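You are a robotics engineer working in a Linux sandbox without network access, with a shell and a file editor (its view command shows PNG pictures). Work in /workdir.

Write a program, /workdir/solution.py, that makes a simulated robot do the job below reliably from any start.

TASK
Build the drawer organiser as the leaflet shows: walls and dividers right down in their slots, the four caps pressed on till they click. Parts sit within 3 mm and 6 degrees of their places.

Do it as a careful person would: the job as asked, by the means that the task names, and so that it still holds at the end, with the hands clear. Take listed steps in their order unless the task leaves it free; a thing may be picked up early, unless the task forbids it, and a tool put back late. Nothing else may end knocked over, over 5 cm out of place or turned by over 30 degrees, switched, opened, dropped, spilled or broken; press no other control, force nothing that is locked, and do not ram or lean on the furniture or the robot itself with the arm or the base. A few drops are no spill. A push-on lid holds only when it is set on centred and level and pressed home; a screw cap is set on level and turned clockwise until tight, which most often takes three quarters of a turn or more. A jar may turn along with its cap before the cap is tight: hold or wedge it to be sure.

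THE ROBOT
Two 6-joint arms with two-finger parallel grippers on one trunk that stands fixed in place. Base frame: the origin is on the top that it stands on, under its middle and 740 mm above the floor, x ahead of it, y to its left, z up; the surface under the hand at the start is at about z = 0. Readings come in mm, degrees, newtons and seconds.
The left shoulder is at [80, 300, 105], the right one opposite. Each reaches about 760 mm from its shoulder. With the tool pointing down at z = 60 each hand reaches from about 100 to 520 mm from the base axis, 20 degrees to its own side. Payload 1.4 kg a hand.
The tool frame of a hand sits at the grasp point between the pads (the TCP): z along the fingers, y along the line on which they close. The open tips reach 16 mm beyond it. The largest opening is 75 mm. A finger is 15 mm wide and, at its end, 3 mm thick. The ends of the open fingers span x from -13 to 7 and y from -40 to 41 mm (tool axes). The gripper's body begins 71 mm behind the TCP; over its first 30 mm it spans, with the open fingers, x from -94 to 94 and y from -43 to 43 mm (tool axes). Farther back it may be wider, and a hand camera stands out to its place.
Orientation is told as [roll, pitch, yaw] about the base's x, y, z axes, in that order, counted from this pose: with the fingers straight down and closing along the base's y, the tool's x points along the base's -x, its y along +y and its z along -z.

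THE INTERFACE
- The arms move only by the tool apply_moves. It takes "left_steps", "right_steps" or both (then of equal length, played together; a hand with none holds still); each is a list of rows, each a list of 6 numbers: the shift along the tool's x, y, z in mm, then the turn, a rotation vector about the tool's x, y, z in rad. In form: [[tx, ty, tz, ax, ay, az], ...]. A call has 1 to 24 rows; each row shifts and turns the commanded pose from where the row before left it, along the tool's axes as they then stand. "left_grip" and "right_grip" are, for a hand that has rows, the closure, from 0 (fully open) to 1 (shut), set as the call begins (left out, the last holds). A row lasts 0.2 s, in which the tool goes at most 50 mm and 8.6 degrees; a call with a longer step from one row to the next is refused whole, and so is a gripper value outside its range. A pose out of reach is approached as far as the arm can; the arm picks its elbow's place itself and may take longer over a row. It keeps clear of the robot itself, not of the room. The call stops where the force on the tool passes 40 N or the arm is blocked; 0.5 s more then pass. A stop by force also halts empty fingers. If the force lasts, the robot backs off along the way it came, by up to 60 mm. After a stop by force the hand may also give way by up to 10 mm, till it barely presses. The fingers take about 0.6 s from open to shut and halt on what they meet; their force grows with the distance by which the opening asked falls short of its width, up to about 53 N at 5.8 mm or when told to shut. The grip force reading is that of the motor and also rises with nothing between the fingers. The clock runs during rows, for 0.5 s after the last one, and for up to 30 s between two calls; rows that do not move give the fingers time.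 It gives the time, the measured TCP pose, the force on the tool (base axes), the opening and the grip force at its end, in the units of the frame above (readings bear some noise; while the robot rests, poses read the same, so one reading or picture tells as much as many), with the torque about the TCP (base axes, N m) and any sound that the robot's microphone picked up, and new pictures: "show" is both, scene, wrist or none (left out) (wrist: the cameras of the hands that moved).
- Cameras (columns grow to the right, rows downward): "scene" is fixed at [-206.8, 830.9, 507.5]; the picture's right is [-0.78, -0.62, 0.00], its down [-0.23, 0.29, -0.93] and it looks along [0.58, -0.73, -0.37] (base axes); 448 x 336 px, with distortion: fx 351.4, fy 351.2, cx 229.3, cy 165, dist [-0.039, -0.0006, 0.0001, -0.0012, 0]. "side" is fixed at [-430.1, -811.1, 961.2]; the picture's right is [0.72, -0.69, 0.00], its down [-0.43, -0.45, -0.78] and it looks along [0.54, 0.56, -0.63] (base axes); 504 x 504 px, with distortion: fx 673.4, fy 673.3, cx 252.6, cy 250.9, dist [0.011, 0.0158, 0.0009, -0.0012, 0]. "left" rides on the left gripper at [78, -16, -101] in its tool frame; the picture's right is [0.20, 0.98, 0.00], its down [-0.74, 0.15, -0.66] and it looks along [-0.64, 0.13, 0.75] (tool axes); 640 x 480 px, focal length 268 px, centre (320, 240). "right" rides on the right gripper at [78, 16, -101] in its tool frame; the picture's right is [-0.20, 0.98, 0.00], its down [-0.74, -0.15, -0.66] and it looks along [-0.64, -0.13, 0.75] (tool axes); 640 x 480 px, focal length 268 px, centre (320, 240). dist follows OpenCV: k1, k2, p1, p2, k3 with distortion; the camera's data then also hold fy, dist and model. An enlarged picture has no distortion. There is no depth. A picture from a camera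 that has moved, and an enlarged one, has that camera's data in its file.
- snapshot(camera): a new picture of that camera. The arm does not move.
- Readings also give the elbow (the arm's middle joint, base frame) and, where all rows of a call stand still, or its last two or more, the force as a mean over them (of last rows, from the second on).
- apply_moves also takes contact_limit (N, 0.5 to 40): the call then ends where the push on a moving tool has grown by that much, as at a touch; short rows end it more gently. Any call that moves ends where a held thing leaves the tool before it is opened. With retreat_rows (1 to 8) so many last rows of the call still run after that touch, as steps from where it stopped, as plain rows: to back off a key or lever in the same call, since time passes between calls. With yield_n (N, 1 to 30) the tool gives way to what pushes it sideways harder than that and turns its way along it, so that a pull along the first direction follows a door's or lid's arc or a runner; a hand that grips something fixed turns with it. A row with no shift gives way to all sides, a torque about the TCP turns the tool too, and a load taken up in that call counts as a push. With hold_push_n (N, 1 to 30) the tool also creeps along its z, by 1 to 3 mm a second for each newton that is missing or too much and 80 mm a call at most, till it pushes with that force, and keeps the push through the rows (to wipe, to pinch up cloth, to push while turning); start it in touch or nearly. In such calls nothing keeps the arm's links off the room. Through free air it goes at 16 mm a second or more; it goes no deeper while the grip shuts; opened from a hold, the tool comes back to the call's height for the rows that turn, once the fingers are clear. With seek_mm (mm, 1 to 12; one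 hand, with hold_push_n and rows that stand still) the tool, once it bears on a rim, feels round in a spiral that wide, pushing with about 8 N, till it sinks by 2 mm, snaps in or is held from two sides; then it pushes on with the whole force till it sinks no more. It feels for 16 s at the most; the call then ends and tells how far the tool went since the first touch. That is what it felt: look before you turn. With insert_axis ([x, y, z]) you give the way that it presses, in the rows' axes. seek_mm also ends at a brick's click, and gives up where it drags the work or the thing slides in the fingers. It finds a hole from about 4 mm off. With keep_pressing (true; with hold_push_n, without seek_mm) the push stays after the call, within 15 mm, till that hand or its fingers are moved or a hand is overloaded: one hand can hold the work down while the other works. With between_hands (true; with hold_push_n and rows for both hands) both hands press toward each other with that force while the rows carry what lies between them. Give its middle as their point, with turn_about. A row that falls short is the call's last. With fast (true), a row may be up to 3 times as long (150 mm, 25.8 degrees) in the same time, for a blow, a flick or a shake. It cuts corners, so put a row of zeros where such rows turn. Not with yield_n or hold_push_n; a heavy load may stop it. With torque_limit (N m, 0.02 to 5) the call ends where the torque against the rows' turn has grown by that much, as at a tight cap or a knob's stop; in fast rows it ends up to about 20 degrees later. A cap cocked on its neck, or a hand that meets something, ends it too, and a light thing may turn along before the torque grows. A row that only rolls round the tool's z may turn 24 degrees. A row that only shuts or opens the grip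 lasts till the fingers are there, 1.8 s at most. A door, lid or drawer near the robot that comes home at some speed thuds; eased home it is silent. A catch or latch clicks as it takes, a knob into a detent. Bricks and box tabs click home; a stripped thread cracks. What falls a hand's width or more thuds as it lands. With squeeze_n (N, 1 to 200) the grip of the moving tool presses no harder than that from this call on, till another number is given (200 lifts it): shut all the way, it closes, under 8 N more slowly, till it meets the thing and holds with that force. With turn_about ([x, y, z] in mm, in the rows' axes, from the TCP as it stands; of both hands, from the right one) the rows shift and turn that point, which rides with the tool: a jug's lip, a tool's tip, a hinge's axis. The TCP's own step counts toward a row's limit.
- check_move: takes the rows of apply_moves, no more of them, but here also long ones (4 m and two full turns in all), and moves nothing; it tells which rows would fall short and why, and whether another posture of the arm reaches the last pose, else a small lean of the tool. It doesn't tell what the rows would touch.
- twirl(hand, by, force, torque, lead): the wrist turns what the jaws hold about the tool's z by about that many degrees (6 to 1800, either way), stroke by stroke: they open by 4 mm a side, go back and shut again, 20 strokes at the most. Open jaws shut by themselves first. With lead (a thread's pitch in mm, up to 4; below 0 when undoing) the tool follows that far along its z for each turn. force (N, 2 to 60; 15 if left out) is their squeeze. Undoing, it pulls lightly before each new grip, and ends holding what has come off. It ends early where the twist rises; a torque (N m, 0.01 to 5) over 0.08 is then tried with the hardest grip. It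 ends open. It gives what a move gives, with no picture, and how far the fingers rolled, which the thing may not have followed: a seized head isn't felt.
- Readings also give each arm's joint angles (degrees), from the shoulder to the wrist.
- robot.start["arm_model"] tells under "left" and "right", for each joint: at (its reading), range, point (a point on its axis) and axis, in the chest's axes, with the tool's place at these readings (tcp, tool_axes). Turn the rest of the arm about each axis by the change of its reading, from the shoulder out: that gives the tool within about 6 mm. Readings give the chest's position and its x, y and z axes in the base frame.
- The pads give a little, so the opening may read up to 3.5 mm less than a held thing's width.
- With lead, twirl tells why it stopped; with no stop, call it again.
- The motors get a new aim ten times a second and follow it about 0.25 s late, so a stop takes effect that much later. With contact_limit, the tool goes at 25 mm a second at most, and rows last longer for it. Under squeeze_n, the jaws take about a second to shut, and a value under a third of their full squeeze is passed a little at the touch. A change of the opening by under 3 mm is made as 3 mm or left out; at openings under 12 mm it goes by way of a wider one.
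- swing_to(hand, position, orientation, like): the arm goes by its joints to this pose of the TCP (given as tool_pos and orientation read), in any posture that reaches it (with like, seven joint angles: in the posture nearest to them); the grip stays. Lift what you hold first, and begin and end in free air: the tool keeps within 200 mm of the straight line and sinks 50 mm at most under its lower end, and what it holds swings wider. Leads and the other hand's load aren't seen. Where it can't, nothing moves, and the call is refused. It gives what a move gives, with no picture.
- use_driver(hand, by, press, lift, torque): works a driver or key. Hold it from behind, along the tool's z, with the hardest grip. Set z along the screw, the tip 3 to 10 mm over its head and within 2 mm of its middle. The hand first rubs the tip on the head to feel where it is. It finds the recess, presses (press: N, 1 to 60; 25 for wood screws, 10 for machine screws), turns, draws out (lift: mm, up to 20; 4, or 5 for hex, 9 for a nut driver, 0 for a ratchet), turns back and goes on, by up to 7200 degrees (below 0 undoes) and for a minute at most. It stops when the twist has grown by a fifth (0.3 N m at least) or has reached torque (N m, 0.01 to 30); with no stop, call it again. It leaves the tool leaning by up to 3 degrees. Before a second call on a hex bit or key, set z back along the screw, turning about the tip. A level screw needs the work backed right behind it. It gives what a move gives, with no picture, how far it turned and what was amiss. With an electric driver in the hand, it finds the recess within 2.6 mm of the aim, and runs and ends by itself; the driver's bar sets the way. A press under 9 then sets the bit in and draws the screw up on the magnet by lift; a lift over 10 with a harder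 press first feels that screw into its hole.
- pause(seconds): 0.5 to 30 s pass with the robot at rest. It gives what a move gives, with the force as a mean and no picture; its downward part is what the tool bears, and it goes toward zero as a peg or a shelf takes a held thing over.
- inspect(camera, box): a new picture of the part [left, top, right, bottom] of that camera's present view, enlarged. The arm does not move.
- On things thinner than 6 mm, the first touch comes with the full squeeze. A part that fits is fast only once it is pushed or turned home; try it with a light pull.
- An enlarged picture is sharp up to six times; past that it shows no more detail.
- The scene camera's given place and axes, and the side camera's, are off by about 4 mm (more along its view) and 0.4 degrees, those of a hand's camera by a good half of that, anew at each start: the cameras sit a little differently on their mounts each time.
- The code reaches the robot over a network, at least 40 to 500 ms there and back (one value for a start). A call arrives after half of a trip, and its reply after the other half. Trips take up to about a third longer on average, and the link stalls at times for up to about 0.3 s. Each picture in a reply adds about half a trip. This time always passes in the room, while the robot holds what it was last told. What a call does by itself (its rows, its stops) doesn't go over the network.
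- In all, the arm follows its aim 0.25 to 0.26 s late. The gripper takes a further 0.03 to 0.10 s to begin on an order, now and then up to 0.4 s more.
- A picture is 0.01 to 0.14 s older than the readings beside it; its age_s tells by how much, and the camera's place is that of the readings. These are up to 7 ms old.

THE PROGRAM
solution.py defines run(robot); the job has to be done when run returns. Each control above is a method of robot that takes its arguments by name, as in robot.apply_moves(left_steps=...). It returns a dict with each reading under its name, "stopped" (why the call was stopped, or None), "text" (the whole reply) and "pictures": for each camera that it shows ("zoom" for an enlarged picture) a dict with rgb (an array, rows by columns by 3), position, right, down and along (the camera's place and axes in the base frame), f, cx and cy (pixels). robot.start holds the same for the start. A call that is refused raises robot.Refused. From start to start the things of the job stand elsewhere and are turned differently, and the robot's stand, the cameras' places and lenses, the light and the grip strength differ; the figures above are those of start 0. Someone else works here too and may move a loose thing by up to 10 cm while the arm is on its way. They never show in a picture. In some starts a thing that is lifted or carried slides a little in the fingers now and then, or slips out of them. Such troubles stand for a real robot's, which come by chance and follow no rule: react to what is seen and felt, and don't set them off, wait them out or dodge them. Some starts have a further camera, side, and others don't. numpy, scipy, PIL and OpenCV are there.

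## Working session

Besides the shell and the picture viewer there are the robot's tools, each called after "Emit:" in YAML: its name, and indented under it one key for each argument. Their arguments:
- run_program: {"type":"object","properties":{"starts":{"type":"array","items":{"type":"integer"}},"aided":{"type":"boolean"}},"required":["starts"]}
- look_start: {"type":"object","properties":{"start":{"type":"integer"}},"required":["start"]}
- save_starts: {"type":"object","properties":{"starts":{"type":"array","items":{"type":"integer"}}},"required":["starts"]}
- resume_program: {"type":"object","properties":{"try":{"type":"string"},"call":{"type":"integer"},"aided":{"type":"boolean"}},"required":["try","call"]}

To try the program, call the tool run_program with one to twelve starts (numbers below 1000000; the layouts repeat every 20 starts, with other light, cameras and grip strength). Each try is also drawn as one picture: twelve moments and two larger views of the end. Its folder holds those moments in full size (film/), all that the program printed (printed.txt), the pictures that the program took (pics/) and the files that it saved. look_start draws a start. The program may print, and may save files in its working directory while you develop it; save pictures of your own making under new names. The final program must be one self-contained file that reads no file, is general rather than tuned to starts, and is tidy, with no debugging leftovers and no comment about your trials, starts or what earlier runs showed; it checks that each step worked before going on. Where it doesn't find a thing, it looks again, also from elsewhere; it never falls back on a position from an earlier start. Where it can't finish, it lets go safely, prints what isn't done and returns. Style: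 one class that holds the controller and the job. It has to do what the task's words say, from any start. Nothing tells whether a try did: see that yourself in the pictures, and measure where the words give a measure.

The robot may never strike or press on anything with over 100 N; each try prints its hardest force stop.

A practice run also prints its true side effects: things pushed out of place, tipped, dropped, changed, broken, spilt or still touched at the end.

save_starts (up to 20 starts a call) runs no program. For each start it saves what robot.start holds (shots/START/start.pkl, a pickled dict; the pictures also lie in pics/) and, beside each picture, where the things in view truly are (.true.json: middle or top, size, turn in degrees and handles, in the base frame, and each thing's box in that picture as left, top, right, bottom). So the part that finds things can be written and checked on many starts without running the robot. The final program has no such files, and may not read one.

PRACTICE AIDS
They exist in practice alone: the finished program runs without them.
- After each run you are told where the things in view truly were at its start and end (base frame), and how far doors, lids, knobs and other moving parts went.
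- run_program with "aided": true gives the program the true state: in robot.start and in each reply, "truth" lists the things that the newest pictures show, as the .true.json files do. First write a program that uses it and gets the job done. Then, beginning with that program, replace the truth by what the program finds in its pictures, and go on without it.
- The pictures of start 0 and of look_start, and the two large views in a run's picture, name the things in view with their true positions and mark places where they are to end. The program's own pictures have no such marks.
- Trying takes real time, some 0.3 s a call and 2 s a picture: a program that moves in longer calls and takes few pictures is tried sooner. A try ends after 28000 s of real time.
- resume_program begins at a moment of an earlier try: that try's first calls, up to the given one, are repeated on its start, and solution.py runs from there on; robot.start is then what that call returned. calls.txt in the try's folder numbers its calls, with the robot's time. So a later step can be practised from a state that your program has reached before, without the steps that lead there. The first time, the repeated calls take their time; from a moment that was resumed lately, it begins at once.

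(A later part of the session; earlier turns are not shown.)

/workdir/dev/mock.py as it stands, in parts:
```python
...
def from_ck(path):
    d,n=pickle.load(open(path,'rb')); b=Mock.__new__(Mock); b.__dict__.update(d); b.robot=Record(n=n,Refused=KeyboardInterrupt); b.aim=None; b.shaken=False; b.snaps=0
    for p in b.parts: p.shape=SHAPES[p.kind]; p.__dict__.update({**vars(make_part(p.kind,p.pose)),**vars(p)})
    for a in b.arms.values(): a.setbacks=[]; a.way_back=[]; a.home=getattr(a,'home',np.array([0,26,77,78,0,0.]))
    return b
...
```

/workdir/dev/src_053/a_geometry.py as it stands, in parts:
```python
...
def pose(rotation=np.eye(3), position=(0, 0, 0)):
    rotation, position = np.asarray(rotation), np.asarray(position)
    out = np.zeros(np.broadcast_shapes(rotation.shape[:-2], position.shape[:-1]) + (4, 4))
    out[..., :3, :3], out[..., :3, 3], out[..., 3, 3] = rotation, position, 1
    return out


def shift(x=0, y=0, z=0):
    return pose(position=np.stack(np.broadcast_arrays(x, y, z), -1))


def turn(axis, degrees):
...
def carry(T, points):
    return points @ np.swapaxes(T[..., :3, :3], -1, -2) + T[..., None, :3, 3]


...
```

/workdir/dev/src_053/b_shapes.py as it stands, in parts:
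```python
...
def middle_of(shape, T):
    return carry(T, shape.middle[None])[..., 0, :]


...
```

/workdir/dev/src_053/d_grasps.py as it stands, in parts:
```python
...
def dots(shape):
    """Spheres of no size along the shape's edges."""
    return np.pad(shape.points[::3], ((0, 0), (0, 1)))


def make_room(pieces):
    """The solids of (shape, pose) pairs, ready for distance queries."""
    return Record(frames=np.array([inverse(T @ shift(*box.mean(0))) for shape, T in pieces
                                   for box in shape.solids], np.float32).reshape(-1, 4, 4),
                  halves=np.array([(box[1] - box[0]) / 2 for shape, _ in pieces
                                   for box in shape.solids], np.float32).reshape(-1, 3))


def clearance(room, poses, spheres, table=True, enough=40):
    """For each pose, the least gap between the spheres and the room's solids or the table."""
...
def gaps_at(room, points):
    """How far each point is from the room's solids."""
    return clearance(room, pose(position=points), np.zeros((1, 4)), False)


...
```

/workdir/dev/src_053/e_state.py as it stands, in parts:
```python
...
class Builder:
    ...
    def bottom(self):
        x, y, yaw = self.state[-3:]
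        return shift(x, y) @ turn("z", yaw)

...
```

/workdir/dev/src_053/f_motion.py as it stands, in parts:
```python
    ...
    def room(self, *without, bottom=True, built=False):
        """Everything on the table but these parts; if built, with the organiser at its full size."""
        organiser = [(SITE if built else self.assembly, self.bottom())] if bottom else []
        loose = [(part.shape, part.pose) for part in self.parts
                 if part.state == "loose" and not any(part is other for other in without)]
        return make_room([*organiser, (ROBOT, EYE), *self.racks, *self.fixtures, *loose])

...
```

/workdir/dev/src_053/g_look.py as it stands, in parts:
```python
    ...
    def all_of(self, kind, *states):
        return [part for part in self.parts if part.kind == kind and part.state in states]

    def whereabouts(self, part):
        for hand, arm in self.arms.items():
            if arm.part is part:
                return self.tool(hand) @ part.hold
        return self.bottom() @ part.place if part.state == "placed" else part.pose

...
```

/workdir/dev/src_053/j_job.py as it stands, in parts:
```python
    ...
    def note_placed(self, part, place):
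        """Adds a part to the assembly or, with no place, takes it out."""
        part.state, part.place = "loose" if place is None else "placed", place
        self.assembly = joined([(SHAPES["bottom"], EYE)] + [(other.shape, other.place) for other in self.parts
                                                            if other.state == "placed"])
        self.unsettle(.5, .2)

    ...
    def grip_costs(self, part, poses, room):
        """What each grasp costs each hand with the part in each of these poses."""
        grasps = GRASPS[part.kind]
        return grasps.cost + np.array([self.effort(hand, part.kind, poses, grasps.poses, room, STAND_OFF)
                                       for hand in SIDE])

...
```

Emit:
run_program:
  starts: [363,380,381,382,384,385,386,387,388,389]
  aided: true

```text
start 363: the program ran to its end; ended at 1982 s after 1010 calls; force stops 0; side effects: none; picture: runs/053_start363/film.png
truly, at the start (base frame, mm): organiser bottom middle [360.0, -50.0, 6.0], turned -90.0 degrees; corner post middle [398.0, 350.0, 41.0], turned -93.0 degrees; corner post middle [524.0, 85.0, 32.0], turned -73.0 degrees; corner post middle [392.0, 226.0, 41.0], turned -93.0 degrees; corner post middle [389.0, 164.0, 41.0], turned -93.0 degrees; long organiser wall middle [237.0, 265.0, 37.0], turned -93.0 degrees; short organiser wall middle [322.0, -244.0, 37.0], turned -7.0 degrees; long organiser wall middle [283.0, 263.0, 37.0], turned -93.0 degrees; short organiser wall middle [316.0, -292.0, 37.0], turned -7.0 degrees; long divider middle [329.0, 260.0, 37.0], turned -93.0 degrees; cross divider middle [310.0, -339.0, 37.0], turned -7.0 degrees; cross divider middle [304.0, -387.0, 37.0], turned -7.0 degrees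; cross divider middle [298.0, -435.0, 37.0], turned -7.0 degrees; post cap middle [463.0, 347.0, 19.0], turned -93.0 degrees; post cap middle [434.0, 277.0, 18.0], turned -80.0 degrees; post cap middle [481.0, 227.0, 17.0], turned 2.0 degrees
truly, at the end (base frame, mm): organiser bottom middle [360.0, -50.0, 6.0], turned -90.0 degrees; corner post middle [448.0, -173.0, 35.0], turned 90.0 degrees; corner post middle [448.0, 73.0, 35.0], turned -180.0 degrees; corner post middle [272.0, -173.0, 35.0], turned 0.0 degrees; corner post middle [272.0, 73.0, 35.0], turned -90.0 degrees; long organiser wall middle [448.0, -50.0, 40.0], turned -90.0 degrees; short organiser wall middle [360.0, 73.0, 40.0], turned 0.0 degrees; long organiser wall middle [272.0, -49.0, 40.0], turned -90.0 degrees; short organiser wall middle [360.0, -173.0, 40.0], turned 0.0 degrees; long divider middle [360.0, -50.0, 40.0], turned -90.0 degrees; cross divider middle [360.0, 20.0, 40.0], turned 0.0 degrees; cross divider middle [360.0, -34.0, 40.0], turned 0.0 degrees; cross divider middle [360.0, -96.0, 40.0], turned 0.0 degrees; post cap middle [272.0, 73.0, 68.0], turned -180.0 degrees; post cap middle [448.0, 73.0, 68.0], turned -90.0 degrees; post cap middle [272.0, -173.0, 68.0], turned 0.0 degrees
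The organiser is built.
failed 0

start 380: the program ran to its end; ended at 1947 s after 1233 calls; force stops 0; side effects: none; picture: runs/053_start380/film.png
truly, at the start (base frame, mm): organiser bottom middle [310.0, -68.0, 6.0], turned -1.0 degrees; corner post middle [377.0, 328.0, 41.0], turned -166.0 degrees; corner post middle [435.0, 96.0, 32.0], turned 102.0 degrees; corner post middle [405.0, 224.0, 41.0], turned -90.0 degrees; corner post middle [375.0, 130.0, 41.0], turned -27.0 degrees; long organiser wall middle [248.0, 255.0, 37.0], turned -90.0 degrees; short organiser wall middle [353.0, -248.0, 37.0], turned -11.0 degrees; long organiser wall middle [294.0, 255.0, 37.0], turned -90.0 degrees; short organiser wall middle [344.0, -295.0, 37.0], turned -11.0 degrees; long divider middle [340.0, 255.0, 37.0], turned -90.0 degrees; cross divider middle [335.0, -342.0, 37.0], turned -11.0 degrees; cross divider middle [326.0, -389.0, 37.0], turned -11.0 degrees; cross divider middle [317.0, -436.0, 37.0], turned -11.0 degrees; post cap middle [438.0, 359.0, 18.0], turned 39.0 degrees; post cap middle [470.0, 286.0, 19.0], turned -90.0 degrees; post cap middle [470.0, 224.0, 19.0], turned -90.0 degrees
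truly, at the end (base frame, mm): organiser bottom middle [310.0, -68.0, 6.0], turned -1.0 degrees; corner post middle [185.0, -154.0, 35.0], turned -1.0 degrees; corner post middle [434.0, 18.0, 35.0], turned 179.0 degrees; corner post middle [188.0, 22.0, 35.0], turned -91.0 degrees; corner post middle [431.0, -158.0, 35.0], turned 89.0 degrees; long organiser wall middle [311.0, 20.0, 40.0], turned -1.0 degrees; short organiser wall middle [433.0, -70.0, 40.0], turned 89.0 degrees; long organiser wall middle [308.0, -156.0, 40.0], turned -1.0 degrees; short organiser wall middle [186.0, -66.0, 40.0], turned 89.0 degrees; long divider middle [309.0, -68.0, 40.0], turned -1.0 degrees; cross divider middle [355.0, -69.0, 40.0], turned 89.0 degrees; cross divider middle [293.0, -68.0, 40.0], turned 89.0 degrees; cross divider middle [239.0, -67.0, 40.0], turned 89.0 degrees; post cap middle [188.0, 22.0, 68.0], turned -1.0 degrees; post cap middle [431.0, -158.0, 68.0], turned 179.0 degrees; post cap middle [434.0, 18.0, 68.0], turned -90.0 degrees
The organiser is built.
failed 1

start 381: the program ran to its end; ended at 1794 s after 1102 calls; force stops 0; side effects: none; picture: runs/053_start381/film.png
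truly, at the start (base frame, mm): organiser bottom middle [351.0, 23.0, 6.0], turned -177.0 degrees; corner post middle [405.0, 448.0, 41.0], turned -90.0 degrees; corner post middle [390.0, 201.0, 32.0], turned -43.0 degrees; corner post middle [405.0, 324.0, 41.0], turned -90.0 degrees; corner post middle [405.0, 262.0, 41.0], turned -90.0 degrees; long organiser wall middle [248.0, 355.0, 37.0], turned -90.0 degrees; short organiser wall middle [335.0, -160.0, 37.0], turned 0.0 degrees; long organiser wall middle [294.0, 355.0, 37.0], turned -90.0 degrees; short organiser wall middle [335.0, -208.0, 37.0], turned 0.0 degrees; long divider middle [340.0, 355.0, 37.0], turned -90.0 degrees; cross divider middle [335.0, -256.0, 37.0], turned 0.0 degrees; cross divider middle [334.0, -304.0, 37.0], turned 0.0 degrees; cross divider middle [334.0, -352.0, 37.0], turned 0.0 degrees; post cap middle [496.0, 455.0, 18.0], turned -170.0 degrees; post cap middle [431.0, 376.0, 18.0], turned 86.0 degrees; post cap middle [470.0, 324.0, 19.0], turned -90.0 degrees
truly, at the end (base frame, mm): organiser bottom middle [352.0, 23.0, 6.0], turned -177.0 degrees; corner post middle [224.0, 104.0, 35.0], turned -87.0 degrees; corner post middle [470.0, 118.0, 35.0], turned -177.0 degrees; corner post middle [479.0, -59.0, 35.0], turned 93.0 degrees; corner post middle [234.0, -72.0, 35.0], turned 3.0 degrees; long organiser wall middle [357.0, -65.0, 40.0], turned -177.0 degrees; short organiser wall middle [475.0, 29.0, 40.0], turned -87.0 degrees; long organiser wall middle [346.0, 111.0, 40.0], turned -177.0 degrees; short organiser wall middle [228.0, 15.0, 40.0], turned 93.0 degrees; long divider middle [351.0, 22.0, 40.0], turned -177.0 degrees; cross divider middle [421.0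, 26.0, 40.0], turned 93.0 degrees; cross divider middle [367.0, 23.0, 40.0], turned 93.0 degrees; cross divider middle [305.0, 20.0, 40.0], turned 93.0 degrees; post cap middle [234.0, -72.0, 68.0], turned -177.0 degrees; post cap middle [479.0, -59.0, 68.0], turned 93.0 degrees; post cap middle [470.0, 118.0, 68.0], turned -87.0 degrees
The organiser is built.
failed 0

start 382: the program ran to its end; ended at 2647 s after 1595 calls; force stops 0; side effects: none; picture: runs/053_start382/film.png
truly, at the start (base frame, mm): organiser bottom middle [325.0, 47.0, 6.0], turned 91.0 degrees; corner post middle [405.0, 448.0, 41.0], turned -90.0 degrees; corner post middle [470.0, 234.0, 41.0], turned -148.0 degrees; corner post middle [369.0, 308.0, 38.0], turned -5.0 degrees; corner post middle [384.0, 166.0, 24.0], turned 30.0 degrees; long organiser wall middle [248.0, 355.0, 37.0], turned -90.0 degrees; short organiser wall middle [283.0, -167.0, 37.0], turned 4.0 degrees; long organiser wall middle [294.0, 355.0, 37.0], turned -90.0 degrees; short organiser wall middle [286.0, -214.0, 37.0], turned 4.0 degrees; long divider middle [338.0, 355.0, 37.0], turned -90.0 degrees; cross divider middle [289.0, -262.0, 37.0], turned 4.0 degrees; cross divider middle [293.0, -310.0, 37.0], turned 4.0 degrees; cross divider middle [296.0, -358.0, 37.0], turned 4.0 degrees; post cap middle [470.0, 448.0, 19.0], turned -90.0 degrees; post cap middle [446.0, 361.0, 17.0], turned 33.0 degrees; post cap middle [494.0, 306.0, 17.0], turned 55.0 degrees
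truly, at the end (base frame, mm): organiser bottom middle [326.0, 47.0, 6.0], turned 91.0 degrees; corner post middle [412.0, 172.0, 35.0], turned -179.0 degrees; corner post middle [416.0, -74.0, 35.0], turned 91.0 degrees; corner post middle [236.0, 169.0, 35.0], turned -89.0 degrees; corner post middle [240.0, -77.0, 35.0], turned 1.0 degrees; long organiser wall middle [414.0, 49.0, 40.0], turned 91.0 degrees; short organiser wall middle [328.0, -75.0, 40.0], turned 1.0 degrees; long organiser wall middle [238.0, 46.0, 40.0], turned 91.0 degrees; short organiser wall middle [324.0, 171.0, 40.0], turned 1.0 degrees; long divider middle [326.0, 47.0, 40.0], turned 91.0 degrees; cross divider middle [328.0, -22.0, 40.0], turned 1.0 degrees; cross divider middle [327.0, 32.0, 40.0], turned 1.0 degrees; cross divider middle [326.0, 94.0, 40.0], turned 1.0 degrees; post cap middle [412.0, 172.0, 68.0], turned -89.0 degrees; post cap middle [240.0, -77.0, 68.0], turned -179.0 degrees; post cap middle [236.0, 169.0, 68.0], turned 91.0 degrees
The organiser is built.
failed 3

start 384: the program ran to its end; ended at 2229 s after 1313 calls; force stops 0; side effects: none; picture: runs/053_start384/film.png
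truly, at the start (base frame, mm): organiser bottom middle [371.0, -158.0, 6.0], turned -1.0 degrees; corner post middle [355.0, 248.0, 41.0], turned -90.0 degrees; corner post middle [355.0, 186.0, 41.0], turned -90.0 degrees; corner post middle [393.0, 7.0, 18.0], turned 29.0 degrees; corner post middle [319.0, 56.0, 37.0], turned 90.0 degrees; long organiser wall middle [198.0, 155.0, 37.0], turned -90.0 degrees; short organiser wall middle [239.0, -365.0, 37.0], turned 5.0 degrees; long organiser wall middle [244.0, 155.0, 37.0], turned -90.0 degrees; short organiser wall middle [243.0, -412.0, 37.0], turned 5.0 degrees; long divider middle [288.0, 155.0, 37.0], turned -90.0 degrees; cross divider middle [247.0, -460.0, 37.0], turned 5.0 degrees; cross divider middle [250.0, -508.0, 37.0], turned 5.0 degrees; cross divider middle [254.0, -556.0, 37.0], turned 5.0 degrees; post cap middle [451.0, 240.0, 18.0], turned 85.0 degrees; post cap middle [420.0, 186.0, 19.0], turned -90.0 degrees; post cap middle [383.0, 136.0, 18.0], turned 122.0 degrees
truly, at the end (base frame, mm): organiser bottom middle [371.0, -157.0, 6.0], turned -1.0 degrees; corner post middle [492.0, -248.0, 35.0], turned 89.0 degrees; corner post middle [496.0, -73.0, 35.0], turned 179.0 degrees; corner post middle [250.0, -67.0, 35.0], turned -92.0 degrees; corner post middle [246.0, -243.0, 35.0], turned -1.0 degrees; long organiser wall middle [373.0, -70.0, 40.0], turned 179.0 degrees; short organiser wall middle [494.0, -160.0, 40.0], turned -91.0 degrees; long organiser wall middle [369.0, -245.0, 40.0], turned 179.0 degrees; short organiser wall middle [248.0, -155.0, 40.0], turned 89.0 degrees; long divider middle [370.0, -158.0, 40.0], turned 179.0 degrees; cross divider middle [441.0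, -159.0, 40.0], turned -91.0 degrees; cross divider middle [387.0, -158.0, 40.0], turned 89.0 degrees; cross divider middle [325.0, -157.0, 40.0], turned 89.0 degrees; post cap middle [496.0, -73.0, 68.0], turned 89.0 degrees; post cap middle [492.0, -248.0, 68.0], turned 179.0 degrees; post cap middle [246.0, -243.0, 68.0], turned 179.0 degrees
The organiser is built.
failed 3

start 385: the program ran to its end; ended at 2343 s after 1405 calls; force stops 0; side effects: none; picture: runs/053_start385/film.png
truly, at the start (base frame, mm): organiser bottom middle [393.0, 20.0, 6.0], turned -176.0 degrees; corner post middle [405.0, 448.0, 41.0], turned -90.0 degrees; corner post middle [405.0, 386.0, 41.0], turned -90.0 degrees; corner post middle [443.0, 232.0, 41.0], turned 159.0 degrees; corner post middle [438.0, 280.0, 41.0], turned -21.0 degrees; long organiser wall middle [248.0, 355.0, 37.0], turned -90.0 degrees; short organiser wall middle [341.0, -155.0, 37.0], turned 4.0 degrees; long organiser wall middle [294.0, 355.0, 37.0], turned -90.0 degrees; short organiser wall middle [344.0, -203.0, 37.0], turned 4.0 degrees; long divider middle [340.0, 355.0, 37.0], turned -90.0 degrees; cross divider middle [347.0, -251.0, 37.0], turned 4.0 degrees; cross divider middle [351.0, -298.0, 37.0], turned 4.0 degrees; cross divider middle [354.0, -346.0, 37.0], turned 4.0 degrees; post cap middle [470.0, 448.0, 19.0], turned -90.0 degrees; post cap middle [501.0, 386.0, 18.0], turned 59.0 degrees; post cap middle [527.0, 277.0, 15.0], turned 97.0 degrees
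truly, at the end (base frame, mm): organiser bottom middle [393.0, 20.0, 6.0], turned -176.0 degrees; corner post middle [264.0, 98.0, 35.0], turned -86.0 degrees; corner post middle [277.0, -78.0, 35.0], turned 4.0 degrees; corner post middle [522.0, -59.0, 35.0], turned 94.0 degrees; corner post middle [510.0, 117.0, 35.0], turned -176.0 degrees; long organiser wall middle [400.0, -69.0, 40.0], turned -176.0 degrees; short organiser wall middle [516.0, 28.0, 40.0], turned -86.0 degrees; long organiser wall middle [387.0, 107.0, 40.0], turned -176.0 degrees; short organiser wall middle [271.0, 10.0, 40.0], turned 94.0 degrees; long divider middle [393.0, 19.0, 40.0], turned -176.0 degrees; cross divider middle [463.0, 24.0, 40.0], turned 94.0 degrees; cross divider middle [409.0, 20.0, 40.0], turned 94.0 degrees; cross divider middle [347.0, 15.0, 40.0], turned 94.0 degrees; post cap middle [522.0, -59.0, 68.0], turned -86.0 degrees; post cap middle [510.0, 117.0, 68.0], turned -86.0 degrees; post cap middle [264.0, 98.0, 68.0], turned 94.0 degrees
The organiser is built.
failed 1

start 386: the program ran to its end; ended at 3018 s after 1551 calls; force stops 0; side effects: none; picture: runs/053_start386/film.png
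truly, at the start (base frame, mm): organiser bottom middle [355.0, -167.0, 6.0], turned 3.0 degrees; corner post middle [405.0, 248.0, 41.0], turned -90.0 degrees; corner post middle [405.0, 186.0, 41.0], turned -90.0 degrees; corner post middle [365.0, 93.0, 21.0], turned 18.0 degrees; corner post middle [455.0, -7.0, 12.0], turned 60.0 degrees; long organiser wall middle [248.0, 155.0, 37.0], turned -90.0 degrees; short organiser wall middle [282.0, -345.0, 37.0], turned 10.0 degrees; long organiser wall middle [294.0, 155.0, 37.0], turned -90.0 degrees; short organiser wall middle [290.0, -392.0, 37.0], turned 10.0 degrees; long divider middle [340.0, 155.0, 37.0], turned -90.0 degrees; cross divider middle [298.0, -440.0, 37.0], turned 10.0 degrees; cross divider middle [307.0, -487.0, 37.0], turned 10.0 degrees; cross divider middle [315.0, -534.0, 37.0], turned 10.0 degrees; post cap middle [470.0, 248.0, 19.0], turned -90.0 degrees; post cap middle [433.0, 146.0, 17.0], turned -8.0 degrees; post cap middle [470.0, 124.0, 19.0], turned -90.0 degrees
truly, at the end (base frame, mm): organiser bottom middle [356.0, -167.0, 6.0], turned 3.0 degrees; corner post middle [483.0, -248.0, 35.0], turned 93.0 degrees; corner post middle [474.0, -73.0, 35.0], turned -177.0 degrees; corner post middle [229.0, -86.0, 35.0], turned -87.0 degrees; corner post middle [238.0, -262.0, 35.0], turned 3.0 degrees; long organiser wall middle [351.0, -79.0, 40.0], turned -177.0 degrees; short organiser wall middle [479.0, -160.0, 40.0], turned 93.0 degrees; long organiser wall middle [360.0, -255.0, 40.0], turned -177.0 degrees; short organiser wall middle [233.0, -173.0, 40.0], turned 93.0 degrees; long divider middle [355.0, -167.0, 40.0], turned -177.0 degrees; cross divider middle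 [425.0, -163.0, 40.0], turned 93.0 degrees; cross divider middle [371.0, -166.0, 40.0], turned 93.0 degrees; cross divider middle [310.0, -169.0, 40.0], turned 93.0 degrees; post cap middle [474.0, -73.0, 68.0], turned -177.0 degrees; post cap middle [238.0, -262.0, 68.0], turned 3.0 degrees; post cap middle [483.0, -248.0, 68.0], turned 93.0 degrees
The organiser is built.
failed 2

start 387: the program ran to its end; ended at 2828 s after 1569 calls; force stops 0; side effects: none; picture: runs/053_start387/film.png
truly, at the start (base frame, mm): organiser bottom middle [440.0, 56.0, 6.0], turned 89.0 degrees; corner post middle [405.0, 448.0, 41.0], turned -90.0 degrees; corner post middle [405.0, 386.0, 41.0], turned -90.0 degrees; corner post middle [405.0, 324.0, 41.0], turned -90.0 degrees; corner post middle [405.0, 262.0, 41.0], turned -90.0 degrees; long organiser wall middle [248.0, 355.0, 37.0], turned -90.0 degrees; short organiser wall middle [333.0, -158.0, 37.0], turned 12.0 degrees; long organiser wall middle [294.0, 355.0, 37.0], turned -90.0 degrees; short organiser wall middle [343.0, -205.0, 37.0], turned 12.0 degrees; long divider middle [340.0, 355.0, 37.0], turned -90.0 degrees; cross divider middle [352.0, -252.0, 37.0], turned 12.0 degrees; cross divider middle [362.0, -299.0, 37.0], turned 12.0 degrees; cross divider middle [372.0, -346.0, 37.0], turned 12.0 degrees; post cap middle [451.0, 465.0, 18.0], turned 60.0 degrees; post cap middle [500.0, 370.0, 18.0], turned -62.0 degrees; post cap middle [470.0, 324.0, 19.0], turned -90.0 degrees
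truly, at the end (base frame, mm): organiser bottom middle [440.0, 56.0, 6.0], turned 89.0 degrees; corner post middle [355.0, 181.0, 35.0], turned -91.0 degrees; corner post middle [531.0, 177.0, 35.0], turned 179.0 degrees; corner post middle [525.0, -69.0, 35.0], turned 89.0 degrees; corner post middle [350.0, -65.0, 35.0], turned -1.0 degrees; long organiser wall middle [528.0, 54.0, 40.0], turned 89.0 degrees; short organiser wall middle [438.0, -67.0, 40.0], turned -1.0 degrees; long organiser wall middle [352.0, 58.0, 40.0], turned 89.0 degrees; short organiser wall middle [443.0, 179.0, 40.0], turned 179.0 degrees; long divider middle [440.0, 57.0, 40.0], turned 89.0 degrees; cross divider middle [438.0, -14.0, 40.0], turned -1.0 degrees; cross divider middle [440.0, 40.0, 40.0], turned -1.0 degrees; cross divider middle [441.0, 103.0, 40.0], turned -1.0 degrees; post cap middle [525.0, -69.0, 68.0], turned -1.0 degrees; post cap middle [531.0, 177.0, 68.0], turned -91.0 degrees; post cap middle [350.0, -65.0, 68.0], turned -91.0 degrees
The organiser is built.
failed 1

start 388: the program ran to its end; ended at 2822 s after 1501 calls; force stops 0; side effects: none; picture: runs/053_start388/film.png
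truly, at the start (base frame, mm): organiser bottom middle [374.0, -148.0, 6.0], turned -172.0 degrees; corner post middle [405.0, 298.0, 41.0], turned -90.0 degrees; corner post middle [535.0, 49.0, 32.0], turned 177.0 degrees; corner post middle [372.0, 183.0, 41.0], turned 11.0 degrees; corner post middle [377.0, 127.0, 41.0], turned 93.0 degrees; long organiser wall middle [248.0, 205.0, 37.0], turned -90.0 degrees; short organiser wall middle [294.0, -315.0, 37.0], turned -4.0 degrees; long organiser wall middle [294.0, 205.0, 37.0], turned -90.0 degrees; short organiser wall middle [291.0, -363.0, 37.0], turned -4.0 degrees; long divider middle [340.0, 205.0, 37.0], turned -90.0 degrees; cross divider middle [288.0, -410.0, 37.0], turned -4.0 degrees; cross divider middle [285.0, -458.0, 37.0], turned -4.0 degrees; cross divider middle [282.0, -506.0, 37.0], turned -4.0 degrees; post cap middle [502.0, 299.0, 18.0], turned 73.0 degrees; post cap middle [431.0, 241.0, 17.0], turned 69.0 degrees; post cap middle [470.0, 174.0, 19.0], turned -90.0 degrees
truly, at the end (base frame, mm): organiser bottom middle [374.0, -148.0, 6.0], turned -172.0 degrees; corner post middle [239.0, -79.0, 35.0], turned -82.0 degrees; corner post middle [482.0, -43.0, 35.0], turned -172.0 degrees; corner post middle [265.0, -253.0, 35.0], turned 8.0 degrees; corner post middle [509.0, -217.0, 35.0], turned 98.0 degrees; long organiser wall middle [361.0, -61.0, 40.0], turned -172.0 degrees; short organiser wall middle [252.0, -166.0, 40.0], turned 98.0 degrees; long organiser wall middle [386.0, -236.0, 40.0], turned -172.0 degrees; short organiser wall middle [496.0, -130.0, 40.0], turned 99.0 degrees; long divider middle [374.0, -148.0, 40.0], turned -172.0 degrees; cross divider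 middle [443.0, -137.0, 40.0], turned 98.0 degrees; cross divider middle [389.0, -145.0, 40.0], turned 98.0 degrees; cross divider middle [328.0, -154.0, 40.0], turned 98.0 degrees; post cap middle [288.0, -90.0, 20.0], turned 91.0 degrees; post cap middle [482.0, -43.0, 68.0], turned 8.0 degrees; post cap middle [239.0, -79.0, 68.0], turned -81.0 degrees
Stopped: no progress after many tries
Not done: cap
failed 2

start 389: the program ran to its end; ended at 3501 s after 1710 calls; force stops 0; side effects: none; picture: runs/053_start389/film.png
truly, at the start (base frame, mm): organiser bottom middle [325.0, -61.0, 6.0], turned -92.0 degrees; corner post middle [372.0, 363.0, 41.0], turned 8.0 degrees; corner post middle [405.0, 286.0, 41.0], turned -90.0 degrees; corner post middle [405.0, 224.0, 41.0], turned -90.0 degrees; corner post middle [462.0, 67.0, 12.0], turned 39.0 degrees; long organiser wall middle [248.0, 255.0, 37.0], turned -90.0 degrees; short organiser wall middle [338.0, -267.0, 37.0], turned -6.0 degrees; long organiser wall middle [294.0, 255.0, 37.0], turned -90.0 degrees; short organiser wall middle [332.0, -315.0, 37.0], turned -6.0 degrees; long divider middle [340.0, 255.0, 37.0], turned -90.0 degrees; cross divider middle [327.0, -363.0, 37.0], turned -6.0 degrees; cross divider middle [322.0, -411.0, 37.0], turned -6.0 degrees; cross divider middle [317.0, -458.0, 37.0], turned -6.0 degrees; post cap middle [470.0, 348.0, 19.0], turned -90.0 degrees; post cap middle [470.0, 286.0, 19.0], turned -90.0 degrees; post cap middle [470.0, 224.0, 19.0], turned -90.0 degrees
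truly, at the end (base frame, mm): organiser bottom middle [325.0, -61.0, 6.0], turned -92.0 degrees; corner post middle [418.0, 59.0, 35.0], turned 178.0 degrees; corner post middle [408.0, -187.0, 35.0], turned 88.0 degrees; corner post middle [232.0, -181.0, 35.0], turned -2.0 degrees; corner post middle [241.0, 66.0, 35.0], turned -92.0 degrees; long organiser wall middle [413.0, -64.0, 40.0], turned -92.0 degrees; short organiser wall middle [320.0, -184.0, 40.0], turned -2.0 degrees; long organiser wall middle [237.0, -58.0, 40.0], turned -92.0 degrees; short organiser wall middle [329.0, 62.0, 40.0], turned -2.0 degrees; long divider middle [324.0, -61.0, 40.0], turned -92.0 degrees; cross divider middle [325.0, -45.0, 40.0], turned -2.0 degrees; cross divider middle [327.0, 9.0, 40.0], turned -2.0 degrees; cross divider middle [323.0, -107.0, 40.0], turned -2.0 degrees; post cap middle [408.0, -187.0, 68.0], turned 178.0 degrees; post cap middle [232.0, -181.0, 68.0], turned 88.0 degrees; post cap middle [418.0, 59.0, 68.0], turned -92.0 degrees
Stopped: too many calls (dev)
Not done: cap
failed 0
```

```bash
cd /workdir; cd dev; rm -rf src_053; cp -r src src_053; cd ../runs; for s in 388 389; do echo == $s; awk '/^INJECT/{f=1} f' 053_start$s/say.txt | grep -v "^calibrate\|^plate\|^seat\|^over\|^in \|^lower\|^push\|^tip\|^hold\|^way up\|^witness\|^width\|^grip miss\|^sight\|snap" | cut -c1-150 | head -50; done
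```

```text
== 388
INJECT 827 [ 70.9 -46.3 112.1]
LOST cap 0.00 [ 301.6 -116.2   98.6]
examine cap [ 296.2 -114.3   22.4] q 0.37 mg 65.69 col 0.82 tilt 64.65
examine cap [ 296.1 -112.5   20.4] q 0.68 mg 83.23 col 0.87 tilt 42.53
examine cap [ 296.2 -113.1   20.1] q 0.65 mg 76.58 col 0.90 tilt 41.20
examine cap [ 299.1 -112.9   18.6] q 0.54 mg 53.97 col 0.76 tilt 55.05
rack still 0.71 238
rack still 0.30 290
examine cap [ 293.5 -106.4   22.6] q 0.37 mg 23.37 col 0.83 tilt 82.80
rack still 0.99 3
rack still 0.00 0
examine cap [ 297.2 -113.1   20.2] q 0.68 mg 63.51 col 0.75 tilt 44.70
NUDGE 18.09 [ 5.  20.7  0. ] 36.32 42.18 35.76
rack still 0.71 477
rack still 0.00 0
examine cap [290.4 -89.8  19.8] q 0.78 mg 88.97 col 0.83 tilt 41.73
rack still 0.70 899
rack still 0.00 0
examine cap [291.  -90.2  20.6] q 0.82 mg 83.30 col 0.88 tilt 42.22
rack still 0.76 312
rack still 0.00 0
examine cap [290.9 -90.4  21. ] q 0.75 mg 75.48 col 0.85 tilt 41.40
rack still 0.60 725
rack still 0.00 0
examine cap [290.4 -90.9  20.7] q 0.55 mg 80.55 col 0.90 tilt 40.32
rack still 0.86 55
rack still 0.00 0
examine cap [290.9 -90.1  20.2] q 0.76 mg 58.04 col 0.70 tilt 42.80
PLAN 1013 cap loose [432. 240.  19.] -> [-123.  -88.] left put 4.57 t32 cpu118 mb403
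PLAN 1026 cap held [430. 241.  19.] -> [-123.  -88.] left put 3.24 t32 cpu118 mb403
PLAN 1059 cap loose [489.  59.   9.] -> [-123.   88.] left hand over 28.27 t33 cpu128 mb403
PLAN 1071 cap held [489.  59.   9.] -> [-123.   88.] left hand over 26.90 t34 cpu134 mb403
PLAN 1093 cap held [371.  98. 148.] -> [-123.   88.] right hand over 18.82 t35 cpu140 mb403
PLAN 1122 cap held [403. -75. 160.] -> [-123.   88.] left set down 7.88 t36 cpu144 mb403
PLAN 1137 cap loose [380.   7.   8.] -> [-123.   88.] right put 3.06 t36 cpu145 mb403
PLAN 1148 cap held [381.   7.   9.] -> [-123.   88.] right put 1.75 t36 cpu146 mb403
rack still 0.73 656
rack still 0.00 0
examine cap [470.5 173.9  18.7] q 0.87 mg 63.90 col 0.88 tilt 1.28
PLAN 1192 cap loose [470. 174.  19.] -> [123. -88.] left put 4.61 t38 cpu150 mb403
PLAN 1200 cap held [470. 173.  18.] -> [123. -88.] left put 1.61 t38 cpu150 mb403
rack still 0.68 439
rack still 0.00 0
examine cap [290.6 -91.1  21.1] q 0.79 mg 83.09 col 0.93 tilt 41.56
rack still 0.68 369
rack still 0.00 0
examine cap [290.3 -90.7  20.8] q 0.61 mg 82.94 col 0.88 tilt 42.90
rack still 0.71 680
rack still 0.24 23
examine cap [290.6 -90.5  20.8] q 0.81 mg 68.20 col 0.92 tilt 43.30
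== 389
INJECT 798 [-22.8  37.8 110.9]
LOST cap 0.00 [366.2 -34.1  96.5]
examine cap [382.2  -4.5  20.3] q 0.63 mg 82.19 col 0.78 tilt 177.77
examine cap [381.5  -4.7  20.7] q 0.71 mg 82.87 col 0.85 tilt 177.64
rack still 0.52 587
rack still 0.00 0
examine cap [381.7  -5.8  13.8] q 0.62 mg 7.63 col 0.84 tilt 22.81
rack still 0.19 45
rack still 0.00 0
examine cap [381.8  -4.6  20.6] q 0.76 mg 69.85 col 0.65 tilt 177.18
rack still 0.54 148
rack still 0.00 0
examine cap [382.4  -3.9  19.9] q 0.89 mg 86.83 col 0.76 tilt 177.23
rack still 0.55 218
rack still 0.00 0
examine cap [382.3  -4.7  19.7] q 0.82 mg 78.95 col 0.86 tilt 178.01
rack still 0.43 233
rack still 0.00 0
examine cap [382.2  -4.   20.3] q 0.68 mg 67.20 col 0.82 tilt 174.89
rack still 0.37 135
rack still 0.00 0
examine cap [382.4  -4.   20. ] q 0.62 mg 79.33 col 0.83 tilt 176.01
rack still 0.49 166
rack still 0.00 0
examine cap [382.   -5.6  14.5] q 0.68 mg 28.51 col 0.56 tilt 22.26
PLAN 962 cap loose [460. 231.  18.] -> [-123.   88.] left put 4.10 t32 cpu142 mb409
PLAN 971 cap held [460. 231.  19.] -> [-123.   88.] left put 1.84 t32 cpu142 mb409
PLAN 1002 cap loose [458. 355.  19.] -> [123.  88.] left put 7.61 t33 cpu147 mb409
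PLAN 1009 cap held [457. 355.  18.] -> [123.  88.] left put 4.14 t33 cpu148 mb409
PLAN 1040 cap loose [459. 293.  18.] -> [123. -88.] left put 5.38 t35 cpu150 mb409
PLAN 1054 cap held [460. 291.  20.] -> [123. -88.] left put 1.83 t35 cpu150 mb409
rack still 0.63 86
rack still 0.00 0
examine cap [382.2  -4.3  19.9] q 0.80 mg 83.26 col 0.85 tilt 178.07
rack still 0.60 158
rack still 0.00 0
examine cap [381.9  -5.5  14.2] q 0.67 mg 19.39 col 0.85 tilt 21.64
rack still 0.55 219
rack still 0.00 0
examine cap [381.5  -4.4  20.6] q 0.82 mg 84.88 col 0.88 tilt 178.60
rack still 0.35 90
rack still 0.00 0
examine cap [382.3  -4.1  20.4] q 0.86 mg 84.04 col 0.77 tilt 176.52
rack still 0.75 21
rack still 0.00 0
examine cap [382.   -4.8  20.6] q 0.71 mg 72.30 col 0.80 tilt 175.89
rack still 0.57 253
rack still 0.00 0
examine cap [381.6  -4.4  19.9] q 0.75 mg 89.12 col 0.85 tilt 172.13
rack still 0.53 331
```

```bash
cd /workdir/runs; for s in 380 381 382 384 385 386 387; do echo == $s; awk '/^INJECT/{f=1} f' 053_start$s/say.txt | grep "^INJECT\|^ASIDE\|^LOST\|^NUDGE\|^FAILED\|^examine cap\|^checkpoint" | cut -c1-110 | awk '/checkpoint cap/{exit} {print}' | head -14; done
```

```text
== 380
INJECT 213 [ 36.8 -29.7 110.6]
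LOST cap 0.00 [332.7 -94.5  97.4]
examine cap [351.1 -91.5  24.5] q 0.48 mg 108.24 col 0.78 tilt 88.94
examine cap [351.  -91.2  24.1] q 0.31 mg 114.72 col 0.78 tilt 92.69
examine cap [350.5 -91.7  24.1] q 0.48 mg 98.92 col 0.81 tilt 88.44
examine cap [350.5 -91.8  24.7] q 0.28 mg 84.57 col 0.73 tilt 88.74
ASIDE 315 cap [350.3 -91.8  24.1] 0.75
FAILED 522
checkpoint longwall 623 t15 cpu67 mb405
checkpoint longider 785 t20 cpu75 mb405
checkpoint crosider 848 t22 cpu79 mb405
== 381
INJECT 223 [-13.1 -43.7 111.7]
LOST cap 0.00 [363.1  73.4  97.8]
examine cap [376.7  85.6  24.7] q 0.61 mg 83.62 col 0.87 tilt 93.03
examine cap [376.3  85.4  24.4] q 0.42 mg 80.24 col 0.80 tilt 96.68
examine cap [377.1  85.9  24.1] q 0.62 mg 99.48 col 0.86 tilt 89.51
examine cap [377.2  86.1  24.1] q 0.74 mg 83.93 col 0.80 tilt 88.73
ASIDE 329 cap [377.1  86.   24.1] 0.82
checkpoint longwall 492 t13 cpu54 mb402
checkpoint longider 670 t19 cpu63 mb402
checkpoint crosider 733 t20 cpu67 mb402
== 382
INJECT 241 [ 19.6 -10.  110.9]
LOST cap 0.00 [332.5  65.4  96.1]
examine cap [334.5  60.2  20.4] q 0.55 mg 81.14 col 0.81 tilt 41.33
examine cap [333.9  59.4  20.8] q 0.53 mg 82.92 col 0.64 tilt 41.66
examine cap [334.1  59.6  20.7] q 0.53 mg 99.96 col 0.74 tilt 41.26
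examine cap [334.6  59.7  19.9] q 0.61 mg 83.58 col 0.67 tilt 42.87
ASIDE 341 cap [334.5  59.8  19.8] 0.83
LOST post 0.00 [413.3 -75.   60.3]
FAILED 404
checkpoint longwall 723 t21 cpu98 mb452
checkpoint longider 924 t28 cpu108 mb452
checkpoint crosider 978 t30 cpu112 mb452
== 384
INJECT 265 [ 81.9 -33.6 112.2]
LOST cap 0.00 [ 288.9 -126.2   96.4]
examine cap [ 253.2 -122.4   20.3] q 0.64 mg 85.09 col 0.70 tilt 177.00
examine cap [ 252.5 -123.3   21.8] q 0.44 mg 66.53 col 0.70 tilt 178.58
examine cap [ 252.6 -123.5   20.6] q 0.64 mg 73.02 col 0.79 tilt 178.03
examine cap [ 252.4 -122.7   19.2] q 0.52 mg 48.96 col 0.64 tilt 163.99
ASIDE 368 cap [ 252.6 -123.5   20.8] 2.20
checkpoint longwall 571 t17 cpu94 mb402
checkpoint longider 765 t24 cpu104 mb402
FAILED 787
FAILED 832
checkpoint crosider 876 t28 cpu111 mb402
FAILED 894
== 385
INJECT 270 [ 48.1 -47.8 111.5]
LOST cap 0.00 [341.3  64.1  97. ]
examine cap [362.3  98.9  21.1] q 0.60 mg 82.53 col 0.85 tilt 175.94
examine cap [362.2  99.3  21.1] q 0.61 mg 81.57 col 0.83 tilt 179.60
examine cap [362.1  98.7  21.2] q 0.59 mg 82.53 col 0.80 tilt 176.81
examine cap [362.4  99.3  21.6] q 0.57 mg 61.90 col 0.82 tilt 175.71
ASIDE 375 cap [362.2  99.3  21.3] 2.03
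checkpoint longwall 563 t14 cpu58 mb401
FAILED 635
checkpoint longider 808 t22 cpu71 mb401
checkpoint crosider 853 t23 cpu74 mb401
== 386
INJECT 502 [ 69.9 -52.8 111.1]
LOST cap 0.00 [ 288.  -119.5   96.3]
examine cap [ 319.4 -126.3   21.1] q 0.63 mg 83.66 col 0.87 tilt 177.60
examine cap [ 319.2 -126.9   21. ] q 0.59 mg 86.07 col 0.81 tilt 178.46
examine cap [ 319.4 -126.3   20.9] q 0.49 mg 87.34 col 0.79 tilt 178.90
examine cap [ 319.5 -126.6   21.2] q 0.65 mg 50.52 col 0.83 tilt 176.31
ASIDE 620 cap [ 319.5 -126.6   21.4] 2.06
checkpoint longider 885 t30 cpu101 mb400
checkpoint crosider 932 t31 cpu104 mb400
== 387
INJECT 950 [ 91.5  58.2 110.4]
LOST cap 0.00 [376.1 144.3  96. ]
examine cap [374.8 145.6  19.8] q 0.73 mg 76.12 col 0.84 tilt 1.44
ASIDE 1035 cap [374.8 145.6  19.6] 2.69
checkpoint crosider 1116 t32 cpu113 mb433
```

```bash
cd /workdir/dev; cat dbg.py | head -30; cat top.py | head -20; sed -n 95,193p src/d_grasps.py
```

```text
import glob,pickle,os,time
HERE=os.path.dirname(os.path.abspath('/workdir/dev/dbg.py'))
SRC='/tmp/all_src%d.py'%(os.getpid()%2 if 0 else os.getpid()); open(SRC,'w').write(''.join(open(f).read() for f in sorted(glob.glob('/workdir/dev/src/*.py'))))
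exec(compile(open(SRC).read(),SRC,'exec')); import atexit; atexit.register(os.remove,SRC)
np.set_printoptions(precision=2,suppress=True,linewidth=190); cv2.setNumThreads(1)
def canvas(v,k=1,g=.7): return cv2.resize(np.uint8(255*np.clip(v.image[...,::-1]/255.,0,1)**g),None,fx=k,fy=k,interpolation=cv2.INTER_CUBIC)
def draw(v,pieces,k=1,img=None,col=(0,255,0),r=6):
    if img is None: img=canvas(v,k)
    for i,(sh,T) in enumerate(pieces):
        ix=visible_edges(v,sh,T,pieces[:i]+pieces[i+1:])
        for u in project(v,carry(T,sh.points[ix]))[0]: cv2.circle(img,tuple(np.int32(((u+.5)*k-.5)*8)),r,col,-1,cv2.LINE_AA,3)
    return img
def grid(ims,cols,out='/workdir/dev/m.png',size=None):
    if size: ims=[cv2.resize(i,size,interpolation=cv2.INTER_AREA) for i in ims]
    ims=list(ims)
    while len(ims)%cols: ims.append(ims[0]*0)
    cv2.imwrite(out,np.vstack([np.hstack(ims[i:i+cols]) for i in range(0,len(ims),cols)]))
def survey(s): return pickle.load(open(glob.glob(f'/workdir/runs/00[78]_start{s}/log.pkl')[0],'rb'))
def plane(v,T,x0,x1,y0,y1,k):
    X,Y=np.meshgrid(np.arange(x0,x1,1/k),np.arange(y1,y0,-1/k)); u=project(v,carry(T,np.dstack([X,Y,0*X])))[0]
    return cv2.remap(canvas(v),np.float32(u),None,cv2.INTER_CUBIC)
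# top view of a builder's world
from mock import *
def top(b,k=1.0,extra=()):
    W,H=int(1300*k),int(750*k); img=np.full((H,W,3),255,np.uint8)
    def px(p): return np.int32(np.c_[(650-p[:,1])*k,(780-p[:,0])*k])
    pieces=[(b.assembly,b.bottom(),(200,100,0)),(ROBOT,EYE,(0,0,0))]+[(s,T,(0,120,120)) for s,T in b.racks]+[(s,T,(160,160,160)) for s,T in b.fixtures]+[(p.shape,p.pose,(0,0,220) if p.kind=='cap' else (0,130,0)) for p in b.parts if p.state=='loose']+list(extra)
    for s,T,c in pieces:
        for box in s.solids: cv2.polylines(img,[cv2.convexHull(px(carry(T,corners_of(box))))],True,c,1)
    return img
if __name__=='__main__': cv2.imwrite('m.png',top(from_ck(sys.argv[1])))
    boxes, inner = shape.solids if kind in SMALL else shape.boxes, widths(kind, poses[0]) / 2 - 2
    pads = np.array([carry(poses, PAD + [0, side * inner, 0])[:, :, None] for side in (-1, 1)])
    area = PAD_CELL * ((pads > boxes[:, 0]) & (pads < boxes[:, 1])).all(-1).any(-1).sum(-1).min(0)
    palm = clearance(make_room([(shape, EYE)]), poses, hand_spheres("left", 0)[2 * len(FINGER):], False)
    lever = norm((carry(poses, np.array([[0, 0, 5]]))[:, 0] - shape.middle)[:, :2])
    keep = (area > .5 * wanted) & (palm > 6)
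    return poses[keep], (3 * np.maximum(0, 1 - area / wanted) + (lever / 70) ** 2)[keep]


def make_grasps(kind):
    """Posts and caps are taken by their sides or their ends; panels by their faces or their edges."""
    if kind in SMALL:
        heights, wanted = ((12, 22, 32, 42), 230) if kind == "post" else (np.arange(0, 10, 1.5), 110)
        ends = shift(*SHAPES[kind].middle) @ turn("x", (-90, 90))
        families = [(turn("z", (0, 90, 180, 270)), product([0], heights), range(-180, 180, 10), wanted),
                    (ends, [(0, 0), (3, 0), (-3, 0), (0, 3), (0, -3)], range(-180, 180, 15), .75 * wanted)]
    else:
        along, sides = np.arange(-105, 106, 15), turn("z", (0, 180))
        along = along[np.abs(along) < SHAPES[kind].radius - 15]
        flat = [shift(z=27.5) @ turn("x", over) @ side for over in (-90, 90) for side in sides]
        families = [(sides, product(along, (28, 38)), range(-60, 61, 10), 280),
                    (sides, product(along[::2], [17]), range(140, 221, 20), 280),
                    (flat, product(along[np.abs(along) < 65], (1.5, 3.5, 5, 6.5)), range(-45, 46, 15), 70)]
    poses, costs = zip(*(grasp_family(kind, *family) for family in families))
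    return Record(poses=np.vstack(poses), cost=np.concatenate(costs))


def way_out(tools):
    """The steepest direction in which open fingers can slide off what lies between them."""
    way = [0, 0, 1] - tools[..., 2, 1, None] * tools[..., :3, 1] - .01 * tools[..., :3, 2]
    return way / norm(way)[..., None]


def squared(hold, shape):
    """The hold once the pads have turned the part flat against them and centred it."""
    face = hold[:3, np.abs(hold[1, :3]).argmax()]
    middle = middle_of(shape, hold)
    return twist(np.r_[0, -middle[1], 0, np.cross(face * np.sign(face[1]), [0, 1, 0])], middle) @ hold


def passing_costs(kind, giver, holds, grasps):
    """What it costs to pass a part from each of the giver's holds to the grasp paired with it."""
    holds, grasps = np.broadcast_arrays(holds, grasps)
    across, sizes, others = inverse(holds) @ grasps, widths(kind, holds), widths(kind, grasps)
    gap = np.where(across[:, 2, 2] < .75, 15.0, 0)
    for size, other in set(zip(sizes, others)):
        for back, (gives, takes) in [(0, (0, 0)), *product((0, 8, 20), ((0, 1), (1, 0)))]:
            keep = (sizes == size) & (others == other) & (gap > 2.5)
            moved = shift(z=back * gives) @ across[keep] @ shift(z=-back * takes)
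            gap[keep] = np.minimum(gap[keep], sphere_gaps(hand_spheres(giver, size + 12 * gives), moved,
                                                          hand_spheres(OTHER[giver], other + 12 * takes)))
    return np.where(gap > 2.5, HANDOVER + 10 / np.maximum(gap, 1), np.inf)


def shortlist(costs):
    """The indices of the lowest costs, and of a spread of the other finite ones."""
    order = np.argsort(costs)[:np.isfinite(costs).sum()]
    return np.r_[order[:16], order[16::len(order) // 24 + 1]]


def apart(shape, A, B):
    """The farthest that a point of the shape lies apart in two poses."""
    return norm(carry(A, shape.points) - carry(B, shape.points)).max(-1)


GRASPS = {kind: make_grasps(kind) for kind in PLACES}


# The robot's own feet and its camera mast.
ROBOT = block_shape(*([(15, y - 40, 0), (105, y + 40, 150)] for y in (-300, 300)),
                    *([(15, y - 105, 0), (105, y + 105, 10)] for y in (-300, 300)),
                    [(-60, -60, 0), (90, 60, 130)], [(-60, -40, 0), (50, 40, 400)])
REST = np.array([55, -25, 105, 70, 0, 0])
MIRROR = {"left": np.ones(6), "right": np.array([-1, 1, 1, 1, -1, -1])}

# Joint angles of the left arm from which it sees the middle of the table, and all of its half.
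CALIBRATION_POSES = np.array([(-20, 3, 78, 70, -30, 102), (-42, 10, 76, 78, -20, 105),
                              (-45, -15, 110, 78, 0, 0), (-70, 0, 75, 76, 42, -102),
                              (-28, -10, 82, 80, 33, -95)])
OVERVIEW_POSES = np.array([(5, -10, 82, 80, 33, -95), (-28, -10, 82, 80, 33, -95),
                           (-20, 3, 78, 70, -30, 102), (10, -8, 85, 75, -28, 105),
                           (35, -8, 85, 75, -28, 105)])

# The tallest that small things stand, the space that the organiser will fill, and the space
# that counts as taken before it has been seen.
CLUTTER = 76
SITE = block_shape([(-135, -100, 0), (135, 100, CLUTTER)])
UNSEEN = block_shape([(120, -700, 0), (800, 700, CLUTTER)], [(480, -700, 0), (800, 700, 290)])

# How far a hand stands off to look at what it will grip, and what a regrip costs in a plan.
STAND_OFF = 38
SET_DOWN, HANDOVER, DETOUR = 4, 7, 25

# How many moves in a row may pass without a part going in, and how many there may be in all.
PATIENCE, MOST_MOVES = 24, 250

LEAN = 10
DITHER = np.array([(0, 0), (1.3, 0), (-1.3, 0), (0, 0), (0, 1.3), (0, -1.3),
                   (0, 0), (-1.6, 1), (1.6, -1), (0, 0), (-1.6, -1), (1.6, 1)])
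```

```bash
cd /workdir/dev; sed -n 1,60p mock.py | cut -c1-200 | grep -n "def from_ck" -A12; cat > feas.py <<'E'
from mock import *
rng=np.random.default_rng(0)
for ck in ('053_start388','053_start389','053_start387','053_start380'):
    b=from_ck(f'/workdir/runs/{ck}/ck_cap.pkl')
    cap=b.all_of('cap','loose')[0]
    divs=b.all_of('cross divider','placed')+b.all_of('long divider','placed')
    places=[d.place for d in divs]
    res=[]
    while len(res)<40:
        for d,p in zip(divs,places): b.note_placed(d,p)
        R=turn('z',rng.uniform(0,360))@turn('x',rng.choice([42,180,180,90,42]))
        T=R@shift(*-cap.shape.middle); T=shift(rng.uniform(-110,110),rng.uniform(-75,75),12.2-carry(T,cap.shape.points)[:,2].min())@T
        cap.pose=b.bottom()@T
        if clearance(make_room([(b.assembly,b.bottom())]),shift(z=2)@cap.pose[None],dots(cap.shape),False)[0]<-1: continue
        mid=middle_of(cap.shape,cap.pose)
        order=sorted(divs[:3],key=lambda d:gaps_at(make_room([(d.shape,b.whereabouts(d))]),mid[None])[0])+divs[3:]
        row=[]
        for k in range(5):
            row.append(np.isfinite(b.grip_costs(cap,cap.pose[None],b.room(cap)).min()))
            if k<4: b.note_placed(order[k],None); order[k].state='lost'
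        res.append(row)
    print(ck,np.mean(res,0))
E
python3 feas.py
```

```text
34:def from_ck(path):
35-    d,n=pickle.load(open(path,'rb')); b=Mock.__new__(Mock); b.__dict__.update(d); b.robot=Record(n=n,Refused=KeyboardInterrupt); b.aim=None; b.shaken=False; b.snaps=0
36-    for p in b.parts: p.shape=SHAPES[p.kind]; p.__dict__.update({**vars(make_part(p.kind,p.pose)),**vars(p)})
37-    for a in b.arms.values(): a.setbacks=[]; a.way_back=[]; a.home=getattr(a,'home',np.array([0,26,77,78,0,0.]))
38-    return b
39-if __name__=='__main__':
40-    b=from_ck(sys.argv[1]); b.get_bearings=b.survey=lambda:0
41-    if 'postpost' not in sys.argv[1]: b.choose_direction=b.draw_bottom=lambda:0
42-    b.random=np.random.default_rng(int(os.environ.get('SEED',0))); b.run()Traceback (most recent call last):
  File "/workdir/dev/feas.py", line 4, in <module>
    b=from_ck(f'/workdir/runs/{ck}/ck_cap.pkl')
  File "/workdir/dev/mock.py", line 35, in from_ck
    d,n=pickle.load(open(path,'rb')); b=Mock.__new__(Mock); b.__dict__.update(d); b.robot=Record(n=n,Refused=KeyboardInterrupt); b.aim=None; b.shaken=False; b.snaps=0
                    ~~~~^^^^^^^^^^^
FileNotFoundError: [Errno 2] No such file or directory: '/workdir/runs/053_start388/ck_cap.pkl'
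```

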